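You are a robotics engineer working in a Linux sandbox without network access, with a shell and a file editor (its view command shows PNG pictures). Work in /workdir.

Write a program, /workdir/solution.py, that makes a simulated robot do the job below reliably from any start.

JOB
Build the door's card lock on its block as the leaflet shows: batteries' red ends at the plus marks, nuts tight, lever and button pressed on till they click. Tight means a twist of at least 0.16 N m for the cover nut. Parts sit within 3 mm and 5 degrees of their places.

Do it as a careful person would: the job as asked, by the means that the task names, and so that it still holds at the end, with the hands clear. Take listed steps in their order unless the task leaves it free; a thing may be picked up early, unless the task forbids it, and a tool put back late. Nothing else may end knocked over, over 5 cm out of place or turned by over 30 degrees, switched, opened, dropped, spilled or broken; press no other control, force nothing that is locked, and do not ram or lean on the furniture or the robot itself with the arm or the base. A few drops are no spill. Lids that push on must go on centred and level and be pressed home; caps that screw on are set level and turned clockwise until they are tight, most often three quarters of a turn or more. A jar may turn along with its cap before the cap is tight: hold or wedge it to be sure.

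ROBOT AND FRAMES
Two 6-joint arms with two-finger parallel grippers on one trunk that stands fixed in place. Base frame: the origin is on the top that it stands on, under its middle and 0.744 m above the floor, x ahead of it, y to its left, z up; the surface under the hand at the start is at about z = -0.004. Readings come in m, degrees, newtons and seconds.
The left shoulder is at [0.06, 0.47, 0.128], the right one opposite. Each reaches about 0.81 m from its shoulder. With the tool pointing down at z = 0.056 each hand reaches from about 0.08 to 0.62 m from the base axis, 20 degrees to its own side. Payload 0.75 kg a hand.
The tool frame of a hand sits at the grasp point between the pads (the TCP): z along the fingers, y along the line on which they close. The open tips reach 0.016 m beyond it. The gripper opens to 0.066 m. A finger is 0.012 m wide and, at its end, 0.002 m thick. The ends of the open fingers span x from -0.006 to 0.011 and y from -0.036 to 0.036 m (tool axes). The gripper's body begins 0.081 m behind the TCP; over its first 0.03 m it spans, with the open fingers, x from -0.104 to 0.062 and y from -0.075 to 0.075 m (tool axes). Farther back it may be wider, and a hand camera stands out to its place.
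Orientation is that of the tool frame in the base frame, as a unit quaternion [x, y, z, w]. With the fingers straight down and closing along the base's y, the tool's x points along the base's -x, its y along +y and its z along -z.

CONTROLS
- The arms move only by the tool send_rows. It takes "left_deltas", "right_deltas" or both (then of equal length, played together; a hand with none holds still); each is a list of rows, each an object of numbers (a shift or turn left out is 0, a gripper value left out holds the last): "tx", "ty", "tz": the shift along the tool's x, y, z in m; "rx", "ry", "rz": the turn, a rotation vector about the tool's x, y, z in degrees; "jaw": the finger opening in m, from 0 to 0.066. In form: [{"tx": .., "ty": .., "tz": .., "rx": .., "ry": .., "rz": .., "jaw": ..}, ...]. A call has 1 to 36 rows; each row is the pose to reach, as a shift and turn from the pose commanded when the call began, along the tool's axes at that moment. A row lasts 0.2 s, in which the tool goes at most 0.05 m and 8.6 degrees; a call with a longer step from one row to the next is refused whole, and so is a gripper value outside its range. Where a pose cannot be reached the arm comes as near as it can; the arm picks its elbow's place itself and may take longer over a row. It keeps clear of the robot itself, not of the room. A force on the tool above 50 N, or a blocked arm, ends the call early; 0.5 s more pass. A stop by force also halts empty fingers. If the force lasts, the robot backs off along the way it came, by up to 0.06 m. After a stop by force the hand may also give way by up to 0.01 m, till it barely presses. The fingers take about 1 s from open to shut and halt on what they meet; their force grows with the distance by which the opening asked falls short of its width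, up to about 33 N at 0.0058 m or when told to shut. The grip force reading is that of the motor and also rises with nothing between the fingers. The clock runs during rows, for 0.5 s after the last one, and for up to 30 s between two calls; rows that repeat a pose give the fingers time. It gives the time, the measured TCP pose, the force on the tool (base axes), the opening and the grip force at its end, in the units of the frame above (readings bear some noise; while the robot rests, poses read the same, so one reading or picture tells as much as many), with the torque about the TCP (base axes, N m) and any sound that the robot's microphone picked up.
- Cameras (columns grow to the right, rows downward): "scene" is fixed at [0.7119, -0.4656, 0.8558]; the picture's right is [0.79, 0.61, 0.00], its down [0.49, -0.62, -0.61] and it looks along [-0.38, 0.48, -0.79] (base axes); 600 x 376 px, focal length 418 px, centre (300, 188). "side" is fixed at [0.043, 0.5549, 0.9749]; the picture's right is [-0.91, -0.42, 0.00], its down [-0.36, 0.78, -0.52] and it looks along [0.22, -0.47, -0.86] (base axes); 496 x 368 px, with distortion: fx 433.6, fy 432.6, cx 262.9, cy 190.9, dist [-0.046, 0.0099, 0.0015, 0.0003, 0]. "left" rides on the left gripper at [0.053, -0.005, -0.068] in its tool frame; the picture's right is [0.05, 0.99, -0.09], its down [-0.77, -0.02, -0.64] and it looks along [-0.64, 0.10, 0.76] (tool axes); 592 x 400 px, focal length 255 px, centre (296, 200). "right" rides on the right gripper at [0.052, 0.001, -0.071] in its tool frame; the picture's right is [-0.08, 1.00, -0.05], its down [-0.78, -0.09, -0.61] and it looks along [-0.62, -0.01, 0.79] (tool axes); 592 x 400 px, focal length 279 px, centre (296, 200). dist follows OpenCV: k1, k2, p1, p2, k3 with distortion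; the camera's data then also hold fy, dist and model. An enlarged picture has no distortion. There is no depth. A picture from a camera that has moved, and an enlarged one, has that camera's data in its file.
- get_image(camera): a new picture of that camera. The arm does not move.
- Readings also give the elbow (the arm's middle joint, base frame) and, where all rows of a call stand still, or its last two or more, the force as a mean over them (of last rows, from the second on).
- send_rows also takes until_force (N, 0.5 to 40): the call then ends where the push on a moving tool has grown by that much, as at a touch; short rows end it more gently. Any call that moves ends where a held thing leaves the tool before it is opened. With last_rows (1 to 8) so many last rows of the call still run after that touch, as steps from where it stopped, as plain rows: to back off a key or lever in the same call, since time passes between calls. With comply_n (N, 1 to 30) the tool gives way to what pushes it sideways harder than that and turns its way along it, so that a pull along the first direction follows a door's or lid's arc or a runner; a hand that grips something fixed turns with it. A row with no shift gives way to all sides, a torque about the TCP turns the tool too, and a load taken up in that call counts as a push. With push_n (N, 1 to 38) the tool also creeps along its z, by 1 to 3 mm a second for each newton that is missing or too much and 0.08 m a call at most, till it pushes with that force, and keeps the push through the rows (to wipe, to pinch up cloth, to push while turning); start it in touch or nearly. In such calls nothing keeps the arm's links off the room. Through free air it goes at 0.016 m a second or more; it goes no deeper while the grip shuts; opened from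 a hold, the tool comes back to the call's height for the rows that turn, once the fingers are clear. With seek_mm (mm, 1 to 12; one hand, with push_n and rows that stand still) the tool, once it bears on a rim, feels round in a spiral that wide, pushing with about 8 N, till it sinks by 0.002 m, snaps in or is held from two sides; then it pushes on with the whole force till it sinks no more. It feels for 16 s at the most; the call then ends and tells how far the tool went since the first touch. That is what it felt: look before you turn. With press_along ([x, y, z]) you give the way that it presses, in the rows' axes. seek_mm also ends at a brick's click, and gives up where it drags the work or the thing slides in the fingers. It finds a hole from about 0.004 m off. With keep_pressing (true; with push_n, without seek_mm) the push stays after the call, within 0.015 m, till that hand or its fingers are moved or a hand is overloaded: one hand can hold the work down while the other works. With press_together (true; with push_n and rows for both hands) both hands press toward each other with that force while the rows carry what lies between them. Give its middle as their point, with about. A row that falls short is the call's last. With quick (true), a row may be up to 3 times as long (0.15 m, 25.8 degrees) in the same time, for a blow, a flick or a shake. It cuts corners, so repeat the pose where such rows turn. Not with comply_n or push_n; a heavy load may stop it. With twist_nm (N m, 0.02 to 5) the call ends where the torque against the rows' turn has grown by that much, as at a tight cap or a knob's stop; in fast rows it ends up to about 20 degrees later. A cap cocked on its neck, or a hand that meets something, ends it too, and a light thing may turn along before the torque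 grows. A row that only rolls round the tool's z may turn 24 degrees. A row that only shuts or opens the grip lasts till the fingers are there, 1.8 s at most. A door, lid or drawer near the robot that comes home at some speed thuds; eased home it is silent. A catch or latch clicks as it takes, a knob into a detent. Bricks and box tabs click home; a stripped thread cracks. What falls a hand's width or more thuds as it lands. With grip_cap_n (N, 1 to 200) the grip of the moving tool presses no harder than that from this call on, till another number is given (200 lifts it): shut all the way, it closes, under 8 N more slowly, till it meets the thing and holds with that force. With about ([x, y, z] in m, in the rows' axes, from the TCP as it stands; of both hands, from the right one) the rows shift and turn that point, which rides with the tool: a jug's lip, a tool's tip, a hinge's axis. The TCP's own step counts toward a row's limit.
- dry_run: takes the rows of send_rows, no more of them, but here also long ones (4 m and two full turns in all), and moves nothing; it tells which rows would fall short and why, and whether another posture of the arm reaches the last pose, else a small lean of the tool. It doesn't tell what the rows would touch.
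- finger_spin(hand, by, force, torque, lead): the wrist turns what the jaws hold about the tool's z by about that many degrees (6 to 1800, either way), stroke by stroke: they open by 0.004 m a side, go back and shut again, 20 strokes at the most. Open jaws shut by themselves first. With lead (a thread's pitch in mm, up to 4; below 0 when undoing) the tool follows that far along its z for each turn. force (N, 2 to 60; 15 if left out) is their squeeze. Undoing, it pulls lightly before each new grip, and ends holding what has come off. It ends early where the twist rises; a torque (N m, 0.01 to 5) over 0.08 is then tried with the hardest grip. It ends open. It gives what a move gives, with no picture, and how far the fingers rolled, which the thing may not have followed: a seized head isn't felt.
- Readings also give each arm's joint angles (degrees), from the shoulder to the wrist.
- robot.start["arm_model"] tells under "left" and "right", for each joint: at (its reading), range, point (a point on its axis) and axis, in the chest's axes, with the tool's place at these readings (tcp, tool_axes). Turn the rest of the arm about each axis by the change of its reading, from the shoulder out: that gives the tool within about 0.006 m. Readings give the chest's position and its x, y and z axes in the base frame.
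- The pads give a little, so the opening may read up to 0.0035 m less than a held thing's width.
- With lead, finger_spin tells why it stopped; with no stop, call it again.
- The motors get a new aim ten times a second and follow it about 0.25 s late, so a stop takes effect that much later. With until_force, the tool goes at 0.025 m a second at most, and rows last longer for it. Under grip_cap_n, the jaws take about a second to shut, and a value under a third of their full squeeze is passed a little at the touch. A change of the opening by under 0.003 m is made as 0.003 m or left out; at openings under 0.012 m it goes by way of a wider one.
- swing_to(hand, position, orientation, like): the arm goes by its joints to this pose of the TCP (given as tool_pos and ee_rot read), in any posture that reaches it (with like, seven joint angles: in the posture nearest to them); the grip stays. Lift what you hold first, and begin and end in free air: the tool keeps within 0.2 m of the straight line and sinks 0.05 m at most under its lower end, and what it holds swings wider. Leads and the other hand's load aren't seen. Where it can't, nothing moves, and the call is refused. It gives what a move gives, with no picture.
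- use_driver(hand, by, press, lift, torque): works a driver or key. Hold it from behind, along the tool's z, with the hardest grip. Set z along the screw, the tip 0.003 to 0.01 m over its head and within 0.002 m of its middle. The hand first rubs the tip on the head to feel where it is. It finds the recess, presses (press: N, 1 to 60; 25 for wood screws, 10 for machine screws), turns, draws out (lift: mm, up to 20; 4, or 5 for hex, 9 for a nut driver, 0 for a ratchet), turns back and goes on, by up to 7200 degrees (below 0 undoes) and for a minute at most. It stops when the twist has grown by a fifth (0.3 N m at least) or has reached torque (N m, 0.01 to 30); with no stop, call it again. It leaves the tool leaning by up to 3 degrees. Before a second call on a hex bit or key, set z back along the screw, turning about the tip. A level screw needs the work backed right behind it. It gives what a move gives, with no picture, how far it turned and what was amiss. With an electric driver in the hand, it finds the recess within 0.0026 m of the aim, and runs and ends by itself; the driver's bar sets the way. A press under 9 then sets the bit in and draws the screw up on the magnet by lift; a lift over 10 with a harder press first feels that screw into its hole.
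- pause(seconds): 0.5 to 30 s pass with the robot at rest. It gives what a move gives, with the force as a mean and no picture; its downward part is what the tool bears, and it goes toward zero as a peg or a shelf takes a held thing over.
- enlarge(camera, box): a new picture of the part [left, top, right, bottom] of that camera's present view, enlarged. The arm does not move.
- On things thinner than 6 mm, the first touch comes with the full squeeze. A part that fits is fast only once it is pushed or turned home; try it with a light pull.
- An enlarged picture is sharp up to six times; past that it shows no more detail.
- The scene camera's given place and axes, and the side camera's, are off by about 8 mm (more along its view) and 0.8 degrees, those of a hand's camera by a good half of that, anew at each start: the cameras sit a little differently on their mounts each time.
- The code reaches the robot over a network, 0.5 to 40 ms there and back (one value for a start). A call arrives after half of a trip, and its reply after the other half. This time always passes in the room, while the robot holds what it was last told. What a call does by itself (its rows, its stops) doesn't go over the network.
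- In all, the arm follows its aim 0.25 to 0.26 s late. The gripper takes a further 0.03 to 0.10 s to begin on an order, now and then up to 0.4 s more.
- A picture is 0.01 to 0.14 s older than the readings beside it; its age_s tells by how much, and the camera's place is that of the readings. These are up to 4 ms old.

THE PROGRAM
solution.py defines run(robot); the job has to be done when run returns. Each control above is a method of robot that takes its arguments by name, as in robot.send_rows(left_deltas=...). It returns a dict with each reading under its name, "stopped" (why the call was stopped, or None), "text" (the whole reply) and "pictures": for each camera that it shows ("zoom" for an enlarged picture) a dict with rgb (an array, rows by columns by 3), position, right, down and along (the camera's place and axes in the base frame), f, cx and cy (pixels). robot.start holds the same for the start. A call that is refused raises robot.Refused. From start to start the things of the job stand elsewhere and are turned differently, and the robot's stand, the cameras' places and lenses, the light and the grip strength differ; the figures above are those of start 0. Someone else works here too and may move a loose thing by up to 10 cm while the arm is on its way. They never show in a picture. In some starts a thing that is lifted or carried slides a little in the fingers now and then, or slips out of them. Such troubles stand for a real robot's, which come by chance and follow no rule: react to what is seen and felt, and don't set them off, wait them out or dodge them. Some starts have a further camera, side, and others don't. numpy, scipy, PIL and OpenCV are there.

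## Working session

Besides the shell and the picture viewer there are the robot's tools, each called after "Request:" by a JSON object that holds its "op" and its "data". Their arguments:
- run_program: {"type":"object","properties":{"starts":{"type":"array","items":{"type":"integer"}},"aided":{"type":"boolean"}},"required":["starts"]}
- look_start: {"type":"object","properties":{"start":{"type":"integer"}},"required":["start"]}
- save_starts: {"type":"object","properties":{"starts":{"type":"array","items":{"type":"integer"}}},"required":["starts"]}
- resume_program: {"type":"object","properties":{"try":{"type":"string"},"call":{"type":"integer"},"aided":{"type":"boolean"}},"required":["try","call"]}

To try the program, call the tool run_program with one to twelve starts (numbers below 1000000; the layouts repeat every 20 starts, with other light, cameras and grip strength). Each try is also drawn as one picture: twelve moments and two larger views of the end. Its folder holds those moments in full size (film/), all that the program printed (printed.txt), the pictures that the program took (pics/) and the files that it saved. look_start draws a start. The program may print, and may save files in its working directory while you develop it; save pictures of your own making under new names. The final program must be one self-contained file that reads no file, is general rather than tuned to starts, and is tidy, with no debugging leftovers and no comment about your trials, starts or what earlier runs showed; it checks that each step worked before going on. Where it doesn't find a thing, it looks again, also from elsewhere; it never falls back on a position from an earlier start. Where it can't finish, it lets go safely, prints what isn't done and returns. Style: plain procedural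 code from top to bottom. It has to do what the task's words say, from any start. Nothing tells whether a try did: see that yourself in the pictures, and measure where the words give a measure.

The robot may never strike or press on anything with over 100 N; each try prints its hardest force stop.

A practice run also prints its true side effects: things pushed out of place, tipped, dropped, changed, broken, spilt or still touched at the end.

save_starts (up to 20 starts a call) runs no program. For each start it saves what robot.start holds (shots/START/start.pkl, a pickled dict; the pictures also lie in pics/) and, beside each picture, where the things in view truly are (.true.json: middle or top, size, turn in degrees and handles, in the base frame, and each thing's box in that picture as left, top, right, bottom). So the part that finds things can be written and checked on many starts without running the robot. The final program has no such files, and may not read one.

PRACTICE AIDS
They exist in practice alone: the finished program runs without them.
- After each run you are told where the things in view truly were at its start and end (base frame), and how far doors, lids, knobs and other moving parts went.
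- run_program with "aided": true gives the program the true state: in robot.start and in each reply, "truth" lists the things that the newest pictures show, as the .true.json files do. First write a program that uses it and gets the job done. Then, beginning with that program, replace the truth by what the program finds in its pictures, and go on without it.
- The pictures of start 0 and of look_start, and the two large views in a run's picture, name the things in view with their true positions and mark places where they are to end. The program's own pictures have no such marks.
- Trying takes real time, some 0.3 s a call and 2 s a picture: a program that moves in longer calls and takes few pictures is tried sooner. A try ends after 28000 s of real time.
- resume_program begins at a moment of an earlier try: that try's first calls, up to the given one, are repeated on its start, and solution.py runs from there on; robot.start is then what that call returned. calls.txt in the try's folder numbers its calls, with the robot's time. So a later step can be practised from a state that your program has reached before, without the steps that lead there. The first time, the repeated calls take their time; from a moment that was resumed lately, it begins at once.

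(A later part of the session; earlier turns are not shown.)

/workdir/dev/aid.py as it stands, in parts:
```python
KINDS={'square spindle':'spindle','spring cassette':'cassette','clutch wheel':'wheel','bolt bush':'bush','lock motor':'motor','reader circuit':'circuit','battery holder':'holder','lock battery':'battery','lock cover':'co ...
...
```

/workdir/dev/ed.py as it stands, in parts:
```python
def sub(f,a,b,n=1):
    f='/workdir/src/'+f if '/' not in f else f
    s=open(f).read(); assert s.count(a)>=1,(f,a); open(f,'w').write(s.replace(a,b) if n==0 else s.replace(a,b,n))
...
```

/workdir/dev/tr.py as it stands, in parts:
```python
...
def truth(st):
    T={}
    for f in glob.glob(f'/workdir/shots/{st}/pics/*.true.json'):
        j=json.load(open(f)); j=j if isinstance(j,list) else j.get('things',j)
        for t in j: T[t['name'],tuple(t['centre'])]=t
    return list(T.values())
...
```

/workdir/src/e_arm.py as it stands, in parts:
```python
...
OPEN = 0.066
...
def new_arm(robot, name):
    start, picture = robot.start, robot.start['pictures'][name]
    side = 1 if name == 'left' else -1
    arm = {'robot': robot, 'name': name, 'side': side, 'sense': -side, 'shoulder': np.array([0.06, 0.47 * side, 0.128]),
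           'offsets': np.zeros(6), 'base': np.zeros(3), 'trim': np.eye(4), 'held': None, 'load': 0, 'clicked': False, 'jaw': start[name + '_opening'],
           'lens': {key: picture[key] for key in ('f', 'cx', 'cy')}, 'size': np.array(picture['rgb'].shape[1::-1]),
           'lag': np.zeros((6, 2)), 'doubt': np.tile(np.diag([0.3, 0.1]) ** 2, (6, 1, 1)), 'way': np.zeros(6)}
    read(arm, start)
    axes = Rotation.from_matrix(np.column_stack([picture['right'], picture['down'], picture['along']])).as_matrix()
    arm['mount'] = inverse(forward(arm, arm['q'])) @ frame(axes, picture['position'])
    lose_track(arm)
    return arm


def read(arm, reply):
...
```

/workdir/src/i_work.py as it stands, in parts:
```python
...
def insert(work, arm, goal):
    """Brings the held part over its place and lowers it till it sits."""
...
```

```bash
cd /workdir && cat dev/build.py dev/hooks.py dev/aid.py dev/x2.py dev/x4.py dev/x5.py dev/base.py dev/ed.py dev/mont.py
```

```text
import sys,glob,base64,zlib
s='\n'.join(open(f).read() for f in sorted(glob.glob('/workdir/src/*.py')))
for f in sys.argv[1:]:
    if f.endswith('.pkl'): s+='\nSAVED=%r\n'%base64.b64encode(zlib.compress(open(f,'rb').read()))
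    elif '=' in f: s+='\n'+f+'\n'
    else: s+='\n'+open(f).read()
open('/workdir/solution.py','w').write(s); compile(s,'solution.py','exec'); print(len(s.splitlines()),'lines')
import pickle, time, traceback, os
np.set_printoptions(precision=2,suppress=True,linewidth=200)
LOG=open('log.txt','w'); STATE={'n':0,'t':0,'calls':0,'truth':{},'draw':True}; MOVES=[]
def log(*a): print(f"[{STATE['calls']} {STATE['t']:.0f}s]",*a,file=LOG,flush=True)
def mmdeg(g): return np.r_[g[:3]*1000,np.degrees(g[3:])]
def drawn(pic,items,screens=(),tag=''):
    im=cv2.cvtColor(pic['rgb'],cv2.COLOR_RGB2BGR); cols=[(255,0,255),(0,255,255),(255,255,0),(0,128,255),(0,255,0)]
    for k,it in enumerate(items):
        body,pose=it[:2]; P,A,_=seen_edges(body,pose,it[2] if len(it)>2 else screens); P=carry(pose,P); at=project(pic,P)
        for u,z in zip(at,P[:,2]):
            if z>0 and np.abs(u).max()<5000: cv2.circle(im,(int(round(u[0]*16)),int(round(u[1]*16))),12,cols[k%5],-1,cv2.LINE_AA,4)
    STATE['n']+=1; name=f"o{STATE['calls']:04d}_{tag}.jpg"; cv2.imwrite(name,np.ascontiguousarray(im[::-1,::-1]),[1,88]); return name
class Spy:
    def __init__(s,r): s.r=r; s.start=r.start; s.Refused=r.Refused
    def __getattr__(s,k):
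        f=getattr(s.r,k)
        def g(**kw):
            STATE['calls']+=1; r=f(**kw); STATE['last']=r
            if r.get('truth'): STATE['truth']=r['truth']
            if 't' in r: STATE['t']=r['t']
            if k not in('get_image','enlarge'):
                extra=[l for l in r['text'].splitlines() if not l.startswith(('t:','left_','right_','chest','stops so','left joints','right joints'))]
                if extra or r.get('stopped') or any(o in kw for o in('seek_mm','push_n','torque')) or 'sound' in r['text'].lower() or 'heard' in r['text'].lower(): log('   reply',k,{a:b for a,b in kw.items() if 'deltas' not in a},r.get('stopped'),' | '.join(extra)[:400])
            return r
        return g
def wrapfn(name):
    def deco(w):
        f=globals()[name]; globals()[name]=lambda *a,**k: w(f,*a,**k)
    return deco
def rel(work,pose): return mmdeg(gap(np.eye(4),inverse(work['block'])@pose))
@wrapfn('snap')
def _(f,*a,**k):
    STATE['pic']=f(*a,**k); STATE['fits']=[]; return STATE['pic']
@wrapfn('fit')
def _(f,pics,body,pose,screens=(),*a,**k):
    r=f(pics,body,pose,screens,*a,**k); STATE['fit']=(body,r[0],screens); STATE['share']=r[1]; return r
@wrapfn('plan_move')
def _(f,work,item,goal):
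    t=time.process_time(); r=f(work,item,goal); arm,grip,hold,stop=r
    log('plan',item['kind'],arm['name'],'w',grip['width']*1000,'tilt %.0f'%np.degrees(np.arcsin(-hold[2,0])),'direct' if stop is goal else ('via',stop['pose'][:3,3]),'q',joints_for(arm,item['pose']@hold).round(),'cpu %.1f'%(time.process_time()-t)); return r
@wrapfn('measure')
def _(f,work,arm,item):
    p=item['pose']; r=f(work,arm,item)
    log(' measure',item['kind'],r,'share %.2f'%item.get('measured',0),'moved',mmdeg(gap(p,item['pose'])),'tilt %.1f'%angle(item['pose'][:3,2],EZ),'rest %.1f'%((item['pose'][2,3]-rested(work,item['kind'],item['pose'])[2,3])*1000))
    drawn(STATE['pic'],[(body_of(item),inverse(camera_at(arm))@item['pose'])],screens_for(work,arm,item['pose'][:3,3],[item]),'m_'+item['kind']); return r
@wrapfn('measure_held')
def _(f,work,arm,pic):
    h=arm['held']; p=h['pose']
    try: return f(work,arm,pic)
    finally:
        log(' held share %.2f'%STATE['share'],'open %.1f'%(arm['opening']*1000),'moved',mmdeg(gap(p,h['pose']))); STATE['fits'].append(STATE['fit']); drawn(pic,STATE['fits'],tag='h_'+h['item']['kind'])
@wrapfn('measure_lock')
def _(f,work,arm,pic,*a):
    p=tool_at(arm)
    try: return f(work,arm,pic,*a)
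    finally:
        log(' lock share %.2f'%STATE['share'],'trim',mmdeg(gap(p,tool_at(arm)))); STATE['fits'].append(STATE['fit']); drawn(pic,STATE['fits'],tag='h_'+arm['held']['item']['kind'] if arm['held'] else 'c')
@wrapfn('glide')
def _(f,arm,goal,pace=0.012,free=True,**k):
    r=f(arm,goal,pace,free,**k); log('  glide' if free else '  feel ','err',mmdeg(gap(goal,tool_at(arm))),'F',arm['force'],'z %.1f'%(tool_at(arm)[2,3]*1000)); return r
@wrapfn('travel')
def _(f,work,arm,goal):
    t=STATE['t']; r=f(work,arm,goal); log('  travel',arm['name'],'err',mmdeg(gap(goal,tool_at(arm))),'q',arm['q'].round(),'took %.0f'%(STATE['t']-t)); return r
@wrapfn('check_seated')
def _(f,work,arm,item,step):
    p=item['pose']; r=f(work,arm,item,step); log('SEATED',item['kind'],'share %.2f'%STATE['share'],'moved',mmdeg(gap(p,item['pose'])),'at',rel(work,item['pose']))
    drawn(STATE['pic'],STATE['fits']+[STATE['fit']],tag='c'); return r
def save(work,tag):
    w=dict(work,arms={n:{k:v for k,v in a.items() if k!='robot'} for n,a in work['arms'].items()},views=[],calls=STATE['calls'])
    pickle.dump(w,open(f"state_{STATE['calls']}_{tag}.pkl",'wb'))
def restore(robot):
    import base64,zlib
    work=pickle.loads(zlib.decompress(base64.b64decode(SAVED)))
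    for a in work['arms'].values(): a['robot']=robot; a.setdefault('load',0); a.setdefault('lost',True); a['lag']*=np.abs(a['lag']).max()<0.6
    STATE['calls']=work.get('calls',CALL0); return work
CALL0=0
FORCES=[]
@wrapfn('drive')
def _(f,arm,aims,**k):
    r=f(arm,aims,**k); FORCES.append((arm['name'],arm['q'].copy(),arm['command'].copy(),arm['force'].copy(),np.array(r[arm['name']+'_wrist_torque']),arm['way'].copy())); return r
@wrapfn('press')
def _(f,arm,goal,force):
    r=f(arm,goal,force); log('  PRESS',force,'err',mmdeg(gap(goal,tool_at(arm))),'F',arm['force']); return r
@wrapfn('relax')
def _(f,arm):
    T=tool_at(arm); r=f(arm); log('  relax moved',mmdeg(gap(T,tool_at(arm))),'F',arm['force']); return r
@wrapfn('twist_on')
def _(f,arm,n):
    r=f(arm,n)
    if n==0: STATE.setdefault('tw',[]).append(round(r,2)); return r
    log('  twist %.3f'%r,'q6 %.1f'%arm['q'][5],tool_at(arm)[:3,3]*1000,'open %.1f'%(arm['opening']*1000),'F',arm['force']); return r
@wrapfn('reach_back')
def _(f,work,arm,item):
    log('  stroke end q6 %.0f'%arm['q'][5],'nut in tool',(inverse(tool_at(arm))@item['pose'])[:3,3]*1000,'open %.1f'%(arm['opening']*1000),'F',arm['force'],np.array(STATE.pop('tw',[]))[::2])
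    try: return f(work,arm,item)
    finally: log('  nut share %.2f'%STATE['share'],rel(work,item['pose'])[:3]); drawn(STATE['pic'],[STATE['fit']],tag='n')
KINDS={'square spindle':'spindle','spring cassette':'cassette','clutch wheel':'wheel','bolt bush':'bush','lock motor':'motor','reader circuit':'circuit','battery holder':'holder','lock battery':'battery','lock cover':'cover','cover nut':'nut','bolt button':'button','lock lever':'lever'}
def true_items(work,T):
    items=[]
    for t in T:
        if t['name'] in KINDS:
            k=KINDS[t['name']]; tip=turn(EX,t['tilt']) if k=='lever' else np.eye(4)
            pose=rested(work,k,shift(t['centre'])@turn(EZ,t['yaw'])@tip@shift(-np.array(PARTS[k]['middle'])*MM))
            items.append({'kind':k,'pose':pose,'step':None})
    return items
def all_truth(robot):
    T={}
    for r in (robot.start,robot.get_image(camera='scene')):
        for t in r['truth']: T[t['name'],tuple(t['centre'])]=t
    return list(T.values())
def run(robot):
    robot=Spy(robot); work=get_ready(robot); work['items']=true_items(work,all_truth(robot)); log(len(work['items']),[a['offsets'] for a in work['arms'].values()],work['block'][:3,3]*1000)
    for n,step in enumerate(STEPS[:11]):
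        save(work,str(n)); log('STEP',n,step['kind'])
        try: do_step(work,step)
        except Exception as e:
            log(traceback.format_exc()); break
def refresh(work,robot):
    T=robot.get_image(camera='scene')['truth']
    for new in true_items(work,T):
        same=[i for i in work['items'] if i['kind']==new['kind']]
        if min(np.linalg.norm((i['pose']-new['pose'])[:2,3]) for i in same)>0.012:
            others=[n for n in true_items(work,T) if n['kind']==new['kind']]
            it=max([i for i in same if not i['step']],key=lambda i:min(np.linalg.norm((i['pose']-n['pose'])[:2,3]) for n in others)); it['pose']=new['pose']; it['measured']=0; log('refreshed',it['kind'])
def run(robot):
    robot=Spy(robot); work=restore(robot); refresh(work,robot)
    for n,step in list(enumerate(STEPS))[FIRST:LAST]:
        save(work,str(n)); log('STEP',n,step['kind'])
        try:
            try: do_step(work,step)
            except Trouble as e:
                if 'where it was' not in str(e): raise
                refresh(work,robot); do_step(work,step)
        except Exception as e:
            log(traceback.format_exc()); break
    save(work,'end')
    pickle.dump(FORCES,open('forces.pkl','wb'))
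def run(robot):
    robot=Spy(robot); work=get_ready(robot); T={}; V=[]
    def note():
        for t in STATE['last']['truth']: T[t['name'],tuple(np.round(t['centre'],2))]=t
    def keep(pic,arm,tag):
        name=f'v{len(V):02d}_{tag}.jpg'; cv2.imwrite(name,pic['rgb'][...,::-1],[1,97,cv2.IMWRITE_JPEG_SAMPLING_FACTOR,cv2.IMWRITE_JPEG_SAMPLING_FACTOR_444])
        V.append(dict(file=name,tag=tag,f=pic['f'],centre=pic['centre'],arm=arm['name'],q=arm['q'].copy(),truth=STATE['last']['truth']))
    for arm in work['arms'].values():
        for x,y,slant,yaw in SURVEY[:4 if np.random.rand()<0.7 else 8]:
            try: travel(work,arm,survey_pose(arm,np.array([x,y*arm['side'],0]),slant,yaw*arm['side']))
            except Trouble as e: log(e,x,y); continue
            keep(panorama(arm),arm,'pan')
            tr=robot.get_image(camera=arm['name'])['truth']; note()
            if y==0.25:
              for t in tr:
                if t['name'] in('lock lever','bolt button'):
                    p=carry(inverse(camera_at(arm)),t['centre'])
                    if -0.65<p[1]/p[2]<-0.03 and abs(p[0]/p[2])<0.9: keep(snap(arm,around(np.array(t['centre']),0.065 if 'lever' in t['name'] else 0.02)),arm,t['name'].split()[-1])
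        park(work,arm)
    save(work,'s'); pickle.dump((V,list(T.values())),open('views.pkl','wb'))
import sys, pickle, json, glob, time
sys.path.insert(0,'/workdir/dev')
for _f in sorted(glob.glob('/workdir/src/[a-y]_*.py')): exec(compile(open(_f).read(),_f,'exec'))
from mont import mont
np.set_printoptions(precision=2,suppress=True,linewidth=200)
def campose(p): 
    R=np.stack([p['right'],p['down'],p['along']],1); u,_,v=np.linalg.svd(R); return frame(u@v,p['position'])
def overlay(pic, items, screens=(), scale=1.0, rot=True):
    im=cv2.cvtColor(pic['rgb'],cv2.COLOR_RGB2BGR); im=cv2.resize(im,None,fx=scale,fy=scale,interpolation=cv2.INTER_CUBIC)
    cols=[(255,0,255),(0,255,255),(255,255,0),(0,128,255),(0,255,0)]
    for k,(body,pose) in enumerate(items):
        P,A,_=seen_edges(body,pose,screens); P=carry(pose,P); at=(project(pic,P)+0.5)*scale-0.5
        for u,z in zip(at,P[:,2]):
            if z>0 and np.abs(u).max()<5000: cv2.circle(im,(int(round(u[0]*16)),int(round(u[1]*16))),12,cols[k%5],-1,cv2.LINE_AA,4)
    return np.ascontiguousarray(im[::-1,::-1]) if rot else im
def rectify(pic,pose,x0,x1,y0,y1,z,res):
    xs=np.arange(x0,x1,res); ys=np.arange(y1,y0,-res); X,Y=np.meshgrid(xs,ys)
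    P=carry(pose,np.stack([X,Y,0*X+z],-1)*MM); 
    u=project(pic,P).astype(np.float32)
    return cv2.remap(cv2.cvtColor(pic['rgb'],cv2.COLOR_RGB2BGR),u[...,0],u[...,1],cv2.INTER_CUBIC)
def grid(im,x0,x1,y0,y1,res,step):
    im=im.copy()
    for x in np.arange(np.ceil(x0/step)*step,x1,step):
        u=int(round((x-x0)/res)); im[:,u:u+1]=(im[:,u:u+1]*0.6+np.array([255,0,0])*0.4).astype(np.uint8); cv2.putText(im,f'{x:g}',(u+1,10),0,0.33,(0,0,255),1)
    for y in np.arange(np.ceil(y0/step)*step,y1,step):
        v=int(round((y1-y)/res)); im[v:v+1]=(im[v:v+1]*0.6+np.array([255,0,0])*0.4).astype(np.uint8); cv2.putText(im,f'{y:g}',(0,v-1),0,0.33,(0,0,255),1)
    return im
def calibrate(make, P, free, views, rounds=(1.0,0.6,0.35,0.25,0.2), verbose=True):
    """views: list of [pictures, pose, screens]"""
    P=dict(P)
    for width in rounds:
        width*=MM
        body=make(P); H=np.eye(len(free))/2.0**2; g=np.zeros(len(free)); sc=[]
        alts=[]
        for k in free:
            Q=dict(P); Q[k]+=0.01; b=make(Q)
            if len(b['edges'])!=len(body['edges']): Q[k]-=0.02; alts.append((make(Q),-0.01))
            else: alts.append((b,0.01))
        for v in views:
            pr,ex=(v[3]['prior'],v[3]['expected']) if isinstance(v[3],dict) and 'prior' in v[3] else (stiffness(20,20,20,20),v[1])
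            v[1],s,_=fit(v[0],body,v[1],v[2],reach=3*width,prior=pr,expected=ex); sc.append(s)
            m=match_edges(v[0],body,v[1],v[2],2.5*width)
            if m is None or s<0.2: continue
            d,w,J=misfit(m,v[1],width); eye=inverse(v[1])[:3,3]; p0=outline(body,eye)[0][m[5]]
            A=np.stack([(((outline(b,eye)[0][m[5]]-p0)@v[1][:3,:3].T)*J[:,:3]).sum(1)/e for b,e in alts],1)
            W=w/(2*m[4])**2
            JJ=(J.T*W)@J+pr; JA=(J.T*W)@A
            H+=(A.T*W)@A-JA.T@np.linalg.solve(JJ,JA); g+=(A.T*W)@d-JA.T@np.linalg.solve(JJ,(J.T*W)@d-pr@gap(v[1],ex))
        st=-np.linalg.solve(H,g)
        for k,x in zip(free,st): P[k]+=float(x)
    if verbose:
        sd=np.sqrt(np.diag(np.linalg.inv(H)))
        print('share',np.round(np.percentile(sc,[0,25,50,100]),2),len(sc),' '.join(f'{k}={P[k]:.2f}({s:.2f})' for k,s in zip(free,sd)))
    return P
def old_finger_screen(cam_in_tool, opening=0.066):
    pcs=[]
    for s in (1,-1):
        o=opening/2
        N=np.array([[0,-s,0,-o+0.006],[0,0,1,0.021],[0,0,-1,0.09],[1,0,0.17,0.014],[-1,0,0.17,0.014],[0,s,0.75,o+0.022]])
        pcs.append({'edges':np.zeros((0,13)),'planes':N,'slack':0})
    return [(shape(*pcs),inverse(cam_in_tool),0)]
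def toolpose(r,h): return frame(Rotation.from_quat(r[h+'_ee_rot']).as_matrix(),r[h+'_tool_pos'])
from PIL import Image
def load_pic(path):
    j=json.load(open(path.replace('.png','.json'))); j['rgb']=np.array(Image.open(path).convert('RGB')); return prepare(j)
def mmdeg(g): return np.r_[g[:3]*1000,np.degrees(g[3:])]
def load_state(path): return pickle.load(open(path,'rb'))
def sub(f,a,b,n=1):
    f='/workdir/src/'+f if '/' not in f else f
    s=open(f).read(); assert s.count(a)>=1,(f,a); open(f,'w').write(s.replace(a,b) if n==0 else s.replace(a,b,n))
def put(f,name,new):
    """replace the top-level def name by new text"""
    import re
    f='/workdir/src/'+f; s=open(f).read(); a=s.index('\ndef '+name+'(')+1
    m=re.search(r'\n\n\n(?=\S)',s[a:]); b=a+m.start() if m else len(s.rstrip('\n'))
    new=new.strip('\n')
    open(f,'w').write(s[:a]+new+s[b:] if new else s[:a-3]+s[b:])
import sys, cv2, numpy as np, glob
def mont(files, out, cols=2, rot=False, scale=1.0, label=True):
    ims=[]
    for f in files:
        im=cv2.imread(f) if isinstance(f,str) else f
        if rot: im=np.ascontiguousarray(im[::-1,::-1])
        if scale!=1: im=cv2.resize(im,None,fx=scale,fy=scale,interpolation=cv2.INTER_AREA if scale<1 else cv2.INTER_CUBIC)
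        if label and isinstance(f,str): cv2.putText(im,f.split('/')[-1][:-4],(3,12),cv2.FONT_HERSHEY_SIMPLEX,0.45,(0,255,255),1)
        ims.append(im)
    H=max(i.shape[0] for i in ims); W=max(i.shape[1] for i in ims)
    rows=(len(ims)+cols-1)//cols
    M=np.zeros((rows*H,cols*W,3),np.uint8)
    for k,im in enumerate(ims):
        M[k//cols*H:k//cols*H+im.shape[0],k%cols*W:k%cols*W+im.shape[1]]=im
    cv2.imwrite(out,M)
if __name__=='__main__':
    import argparse
    a=argparse.ArgumentParser(); a.add_argument('out'); a.add_argument('files',nargs='+'); a.add_argument('-c',type=int,default=2); a.add_argument('-r',action='store_true'); a.add_argument('-s',type=float,default=1.0)
    a=a.parse_args(); mont(a.files,a.out,a.c,a.r,a.s)
```

```bash
cd /workdir && python3 - <<'E'
import sys; sys.path.insert(0,'dev')
from ed import *
sub('e_arm.py',"'jaw': start[name + '_opening'],","'jaw': OPEN,")
E
ls data/029_start40 | head -80; rm -rf data/*/pics data/*/film; du -sh data; python3 dev/mont.py v/a.png data/029_start40/v*_pan.jpg -c 2 -s 0.8
```

```text
calls.txt
film
film.png
log.txt
pics
printed.txt
solution.py
state_91_s.pkl
v00_pan.jpg
v01_lever.jpg
v02_pan.jpg
v03_pan.jpg
v04_pan.jpg
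v05_pan.jpg
v06_pan.jpg
v07_pan.jpg
v08_pan.jpg
v09_pan.jpg
v10_pan.jpg
v11_pan.jpg
v12_button.jpg
v13_pan.jpg
views.pkl
32M	data
```

View /workdir/v/a.png

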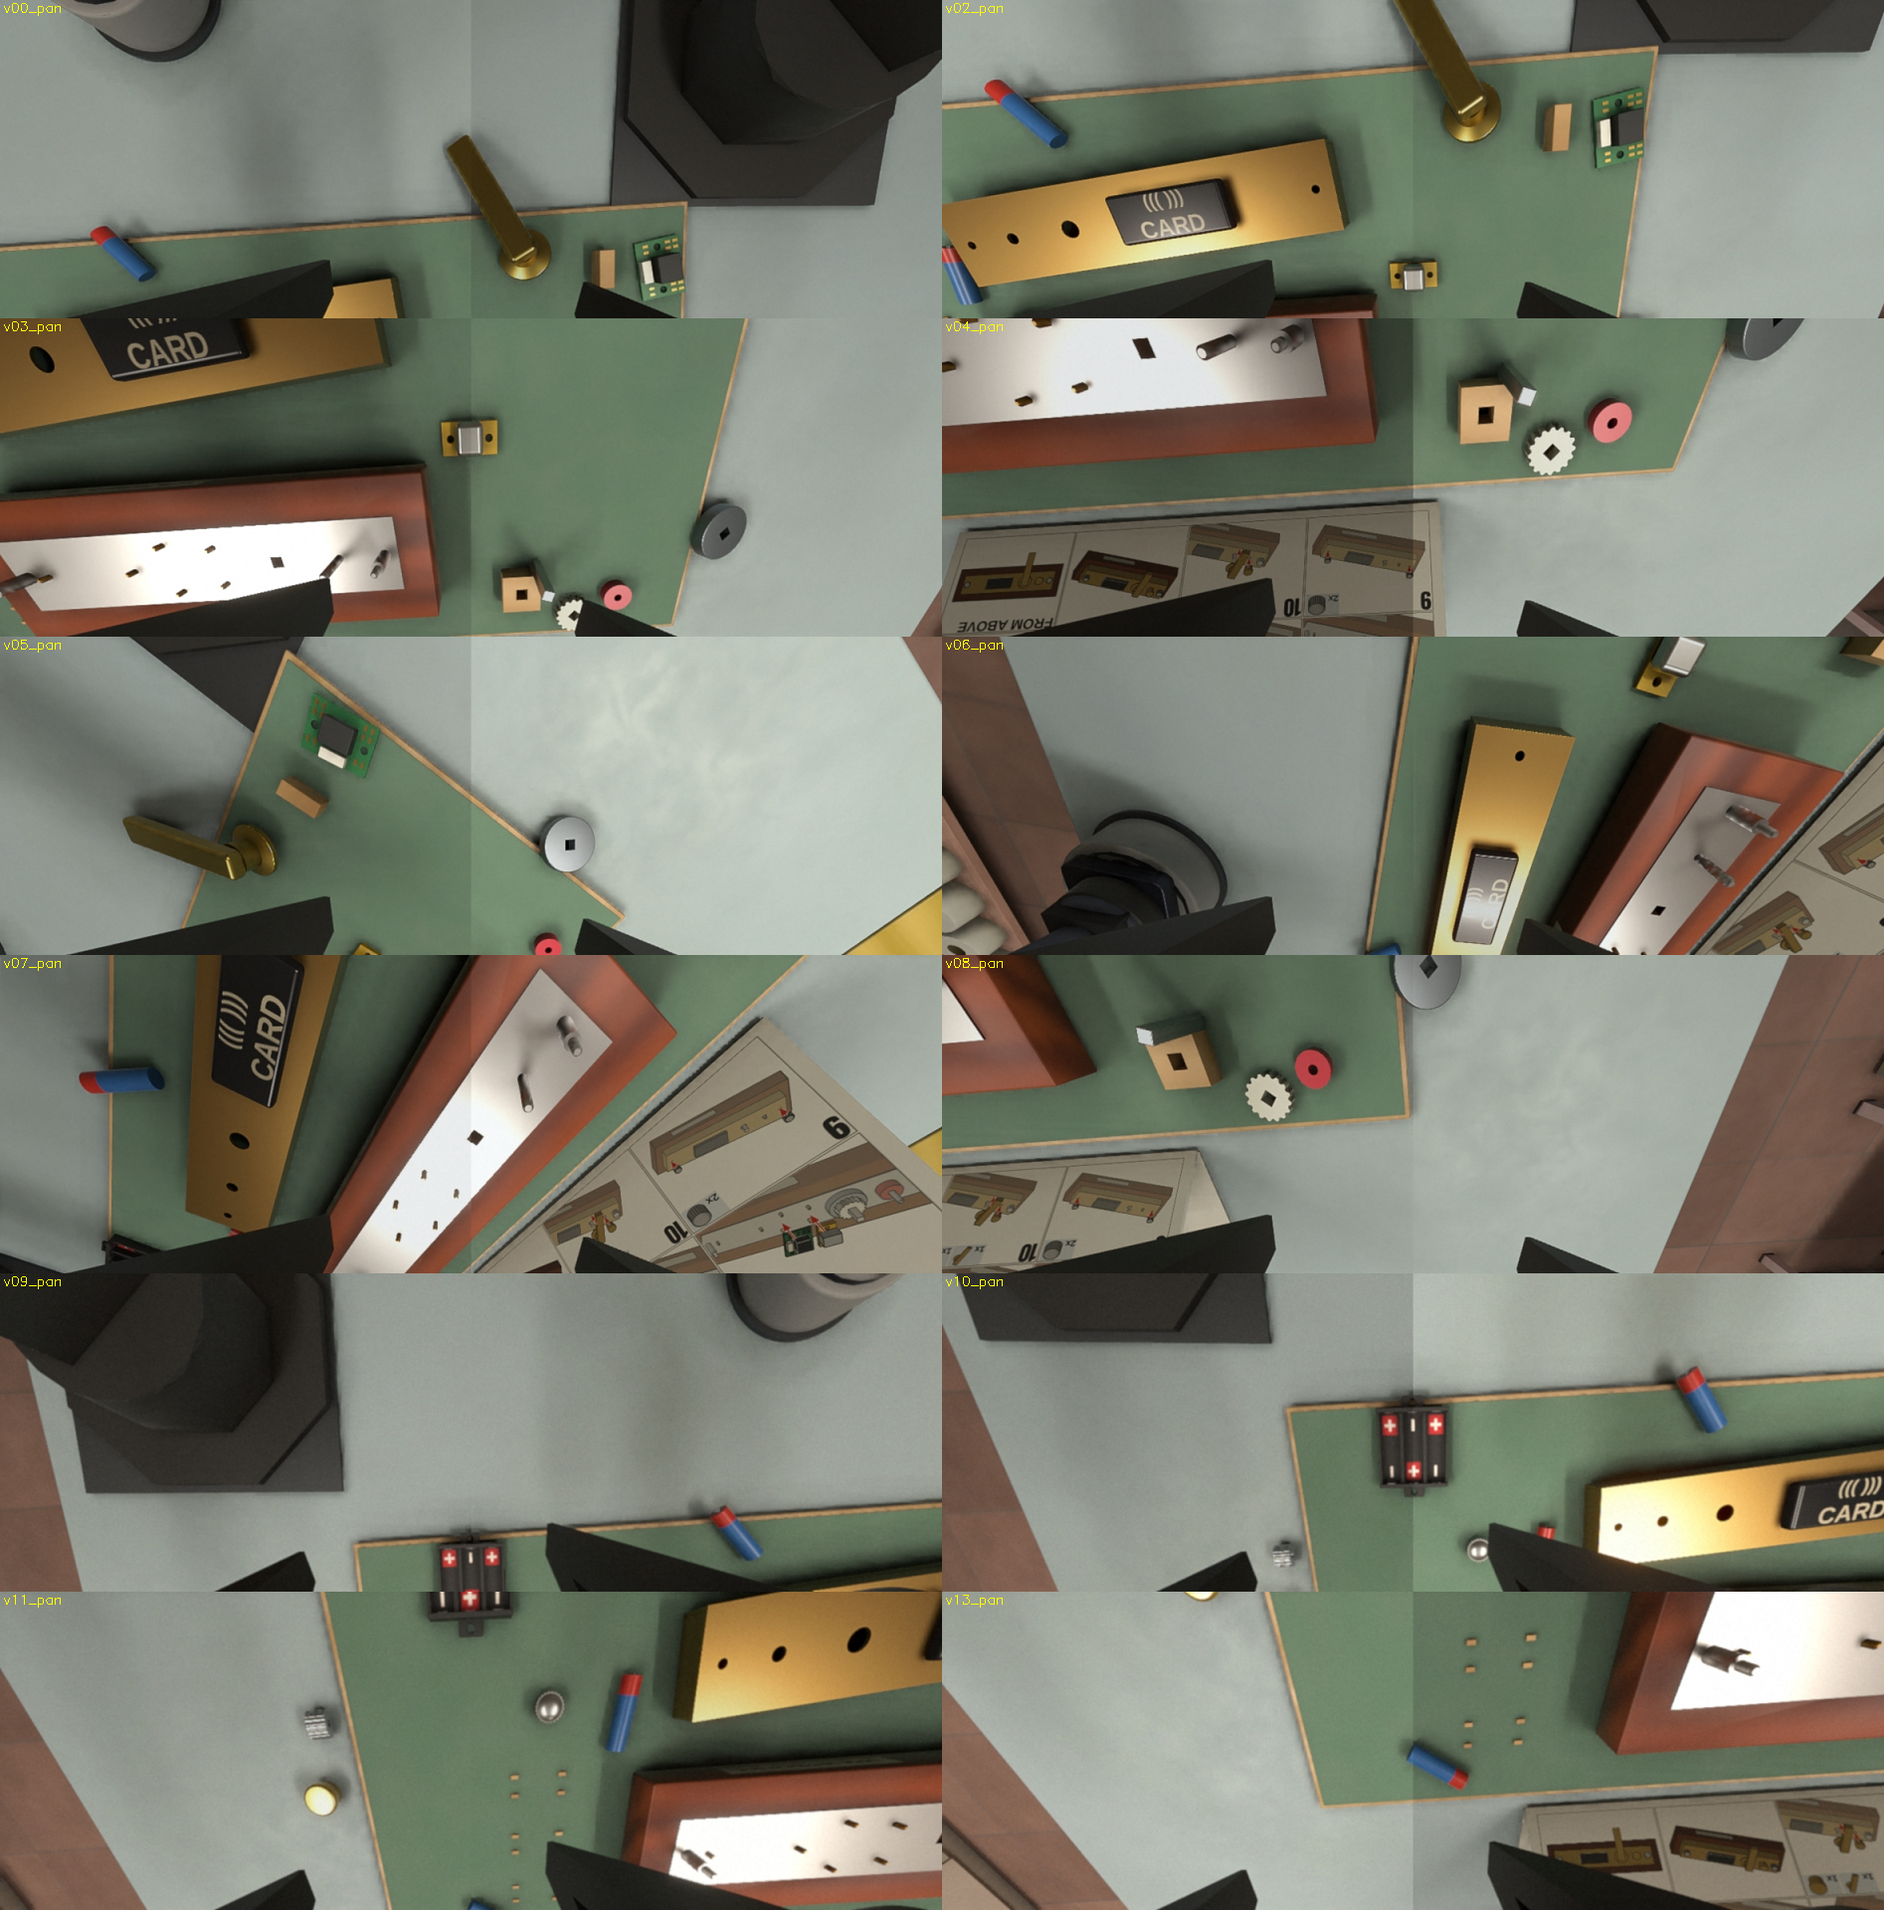

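```bash
cd /workdir && cat dev/tr.py; python3 - <<'E'
import sys; sys.path.insert(0,'dev')
from tr import truth
import numpy as np
exec(open('dev/aid.py').read())
for st in range(0,40,1):
    T=truth(st)
    print(st,[(t['name'],tuple(np.round(t['centre'][:2],2))) for t in T if t['name'] not in KINDS and -0.05<t['centre'][0]<0.8 and abs(t['centre'][1])<0.8 and not any(k in t['name'] for k in('block','leaflet','board'))])
E
python3 dev/mont.py v/a.png $(for d in 41 43 45 46 50 56 59; do ls data/029_start$d/v*_pan.jpg | sed -n '3p;$p'; done) -c 2 -s 0.55
```

```text
import json,glob,numpy as np
def truth(st):
    T={}
    for f in glob.glob(f'/workdir/shots/{st}/pics/*.true.json'):
        j=json.load(open(f)); j=j if isinstance(j,list) else j.get('things',j)
        for t in j: T[t['name'],tuple(t['centre'])]=t
    return list(T.values())
if __name__=='__main__':
  for st in range(20):
    T=truth(st); b=[t for t in T+truth(st+20) if t['name']=='lock block']
    s=''
    if b:
        b=b[0]; c=np.array(b['centre'][:2]); y=np.radians(b['yaw']); ex=np.array([np.cos(y),np.sin(y)])
        d=lambda x,s:np.linalg.norm(c+ex*x-np.array([.06,.47*s]))*1000
        s='stud R %.0f L %.0f spindle %.0f'%(d(.136,-1),d(-.136,1),d(-.055,1))
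    print(st,len(T),s,' '.join('%s:%d'%(t['name'].split()[-1],t.get('tilt',0)) for t in T if t.get('tilt',0)>2))
  print(T[0])
0 []
1 []
2 []
3 []
4 []
5 []
6 []
7 []
8 []
9 []
10 []
11 []
12 []
13 []
14 []
15 []
16 []
17 []
18 []
19 []
20 []
21 []
22 []
23 []
24 []
25 []
26 []
27 []
28 []
29 []
30 []
31 []
32 []
33 []
34 []
35 []
36 []
37 []
38 []
39 []
```

View /workdir/v/a.png

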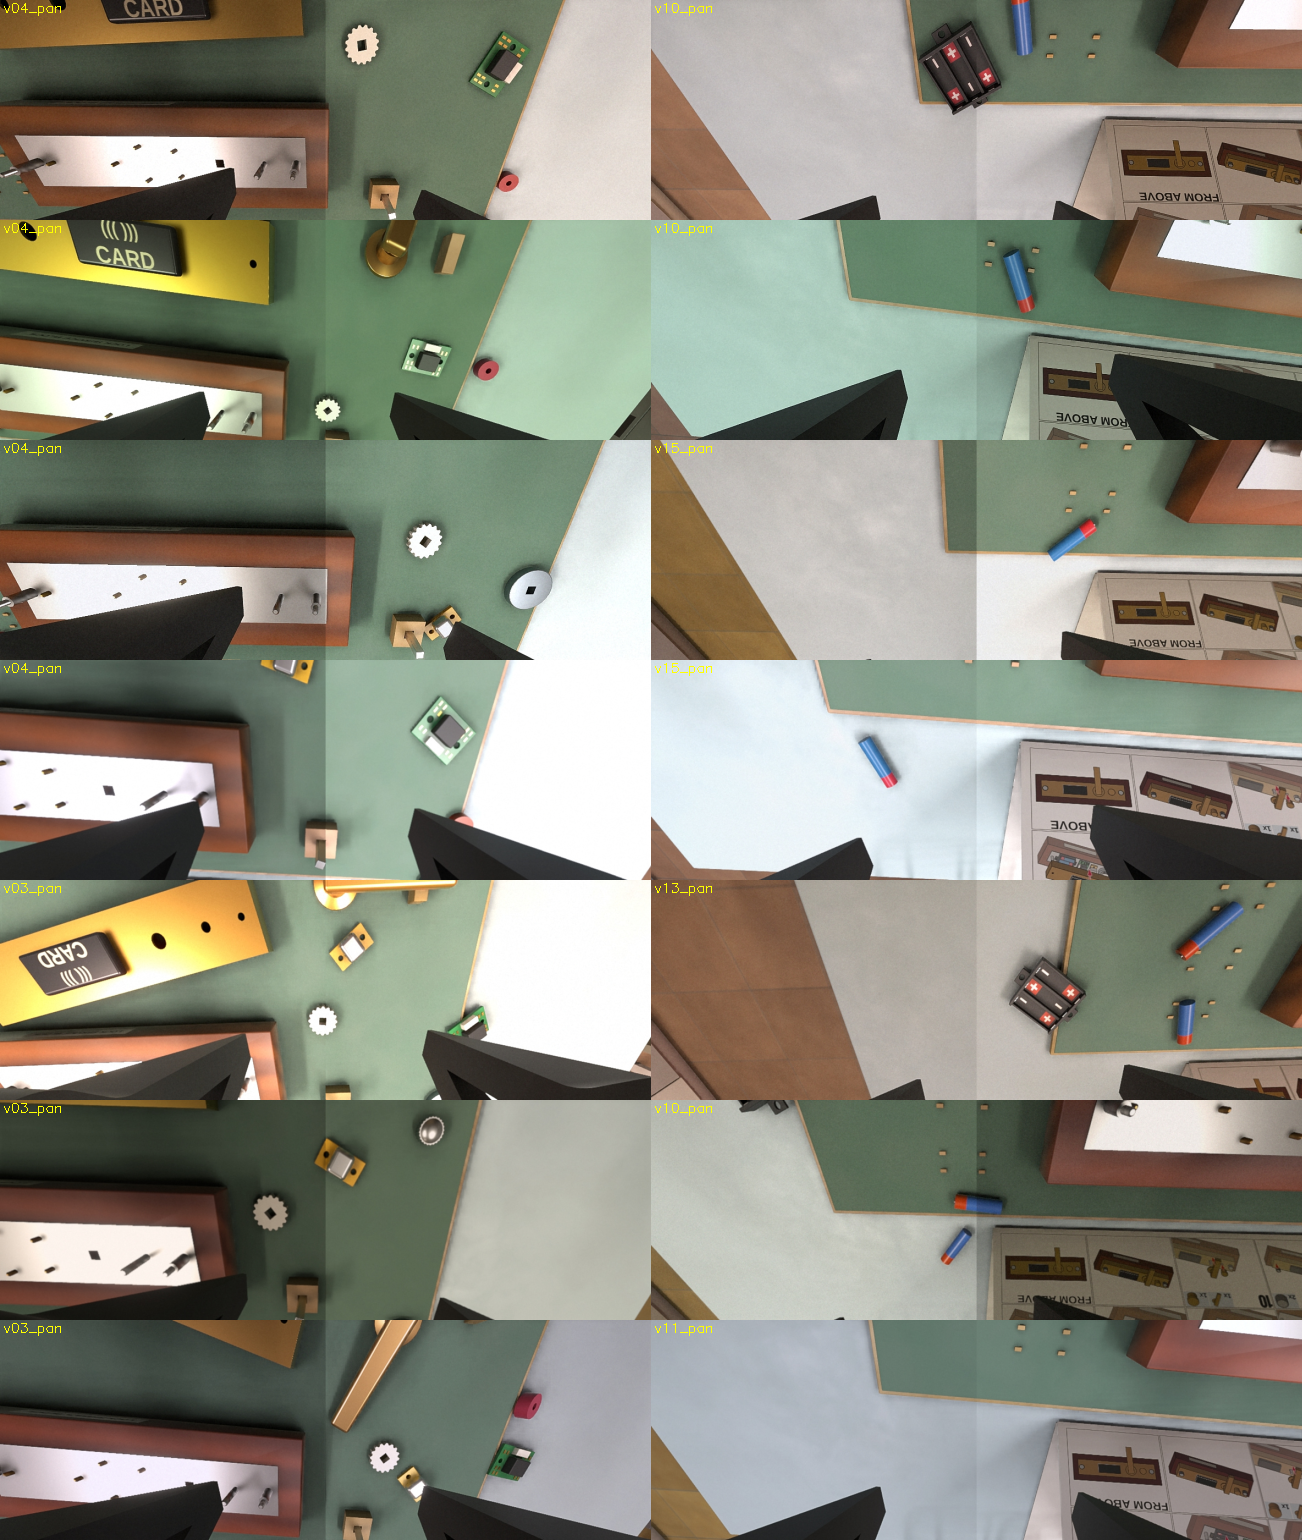

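```bash
cd /workdir && ls data/*/v*_lever.jpg | wc -l; ls data/*/v*_button.jpg | wc -l; python3 dev/mont.py v/a.png $(ls data/*/v*_lever.jpg | head -12) -c 3 -s 0.75; ls runs/013_start0 runs/027_start2 | head -40; cat dev/p2.py | head -40
```

```text
13
12
runs/013_start0:
calls.txt
film.png
printed.txt
solution.py

runs/027_start2:
calls.txt
film
film.png
forces.pkl
log.txt
o0369_m_nut.jpg
o0371_m_nut.jpg
o0376_h_nut.jpg
o0378_h_nut.jpg
o0380_h_nut.jpg
o0390_n.jpg
o0398_n.jpg
o0409_n.jpg
o0418_n.jpg
o0429_n.jpg
o0437_n.jpg
o0453_n.jpg
o0485_c.jpg
o0488_m_nut.jpg
o0490_m_nut.jpg
o0495_h_nut.jpg
o0498_h_nut.jpg
o0508_m_nut.jpg
o0510_m_nut.jpg
o0516_h_nut.jpg
o0518_h_nut.jpg
o0520_h_nut.jpg
o0530_n.jpg
o0538_n.jpg
o0546_n.jpg
o0555_n.jpg
o0563_n.jpg
o0574_n.jpg
exec(open('/workdir/dev/p1.py').read().split("if __name__")[0])
def lever(P):
    g=G(P); return shape(disc(0,0,g.D,0,g.t),disc(0,0,g.n,g.t2,g.z,rims='bottom'),box(0,(g.y1+g.y0)/2,g.w,g.y1-g.y0,g.z,g.H,g.r))
def cover(P):
    g=G(P); return shape(box(0,0,g.L,g.W,0,g.h),box(g.x,0,g.l,g.w,g.z0,g.H,g.r),round_hole(-g.sx,0,g.s1,g.h),round_hole(g.sx,0,g.s1,g.h),round_hole(g.bx,0,g.s2,g.h),round_hole(g.hx,0,g.s3,g.h))
def motor(P):
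    g=G(P); return shape(box(0,0,g.L,g.W,0,g.t),box(0,0,g.l,g.w,g.z0,g.H,g.r),round_hole(0,g.y,g.s,g.t),round_hole(0,-g.y,g.s,g.t))
def button(P):
    g=G(P); return shape(disc(0,0,g.d,0,g.h,rims='bottom'),disc(0,0,g.D,g.h2,g.H,g.r))
def spindle(P):
    g=G(P); return shape(box(0,0,g.s,g.s,24,68,0,'sides'),patch(0,0,g.s2,g.s2,68))
M['lock lever']=(lever,dict(D=42,t=4,t2=8,n=24,z=22,H=36,w=20,y0=-100,y1=10,r=3),'',(0,-39.5,18))
M['lock cover']=(cover,dict(L=300,W=63,h=30,H=42,x=27,l=76,w=36,r=3,sx=136,s1=6.4,bx=-102,s2=8.8,hx=-55,s3=13.3,z0=28),'sx',(0,0,21))
M['lock motor']=(motor,dict(L=22,W=40,t=6,l=22,w=19,H=21,r=4,y=14,s=5.6,z0=5),'',(0,0,10.5))
M['bolt button']=(button,dict(d=22,h=11,D=26,h2=11,H=22.5,r=2),'h',(0,0,11.5))
M['square spindle']=(spindle,dict(s=8,s2=7.4),'',(0,0,34))
ims=[]
for nm in ('lock lever','lock cover','lock motor','bolt button','square spindle'):
    make,P,fixed,c=M[nm]; V=views_of(nm,P); print(nm)
    for v in V: v[3]['prior'][3:,3:]+=0
    Q=calibrate(make,P,[k for k in P if k not in fixed.split()],V,(0.6,0.4,0.3,0.2,0.15,0.12))
    V.sort(key=lambda v:angle(inverse(v[1])[:3,3]-np.array(c)*MM,EZ))
    for v in (V[1],V[-3]): ims.append(overlay(v[0][1],[(make(Q),v[1])],v[2])[:,76:-76])
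for nm,P in (('clutch wheel',dict(D=31.2,R=28,H=12,a=1.2,b=3,ph=0,s=8.8)),('cover nut',dict(D=19.8,D2=20.07,R=19.1,h=14.2,a=1.3,b=3.2,d=17.8))):
    make=M[nm][0]; V0=views_of(nm,P)[:12]
    for a,b in ((1,3),(1.5,3.5),(1,4),(1.5,4.2),(2,4)):
        V=[list(v) for v in V0]; print(nm,a,b,end=' '); Q=calibrate(make,dict(P,a=a,b=b),['D','R','s'] if 'wheel' in nm else ['D2','R','d'],V,(0.4,0.3,0.2,0.15))
mont(ims,'v/a.png',4,scale=0.9)
```

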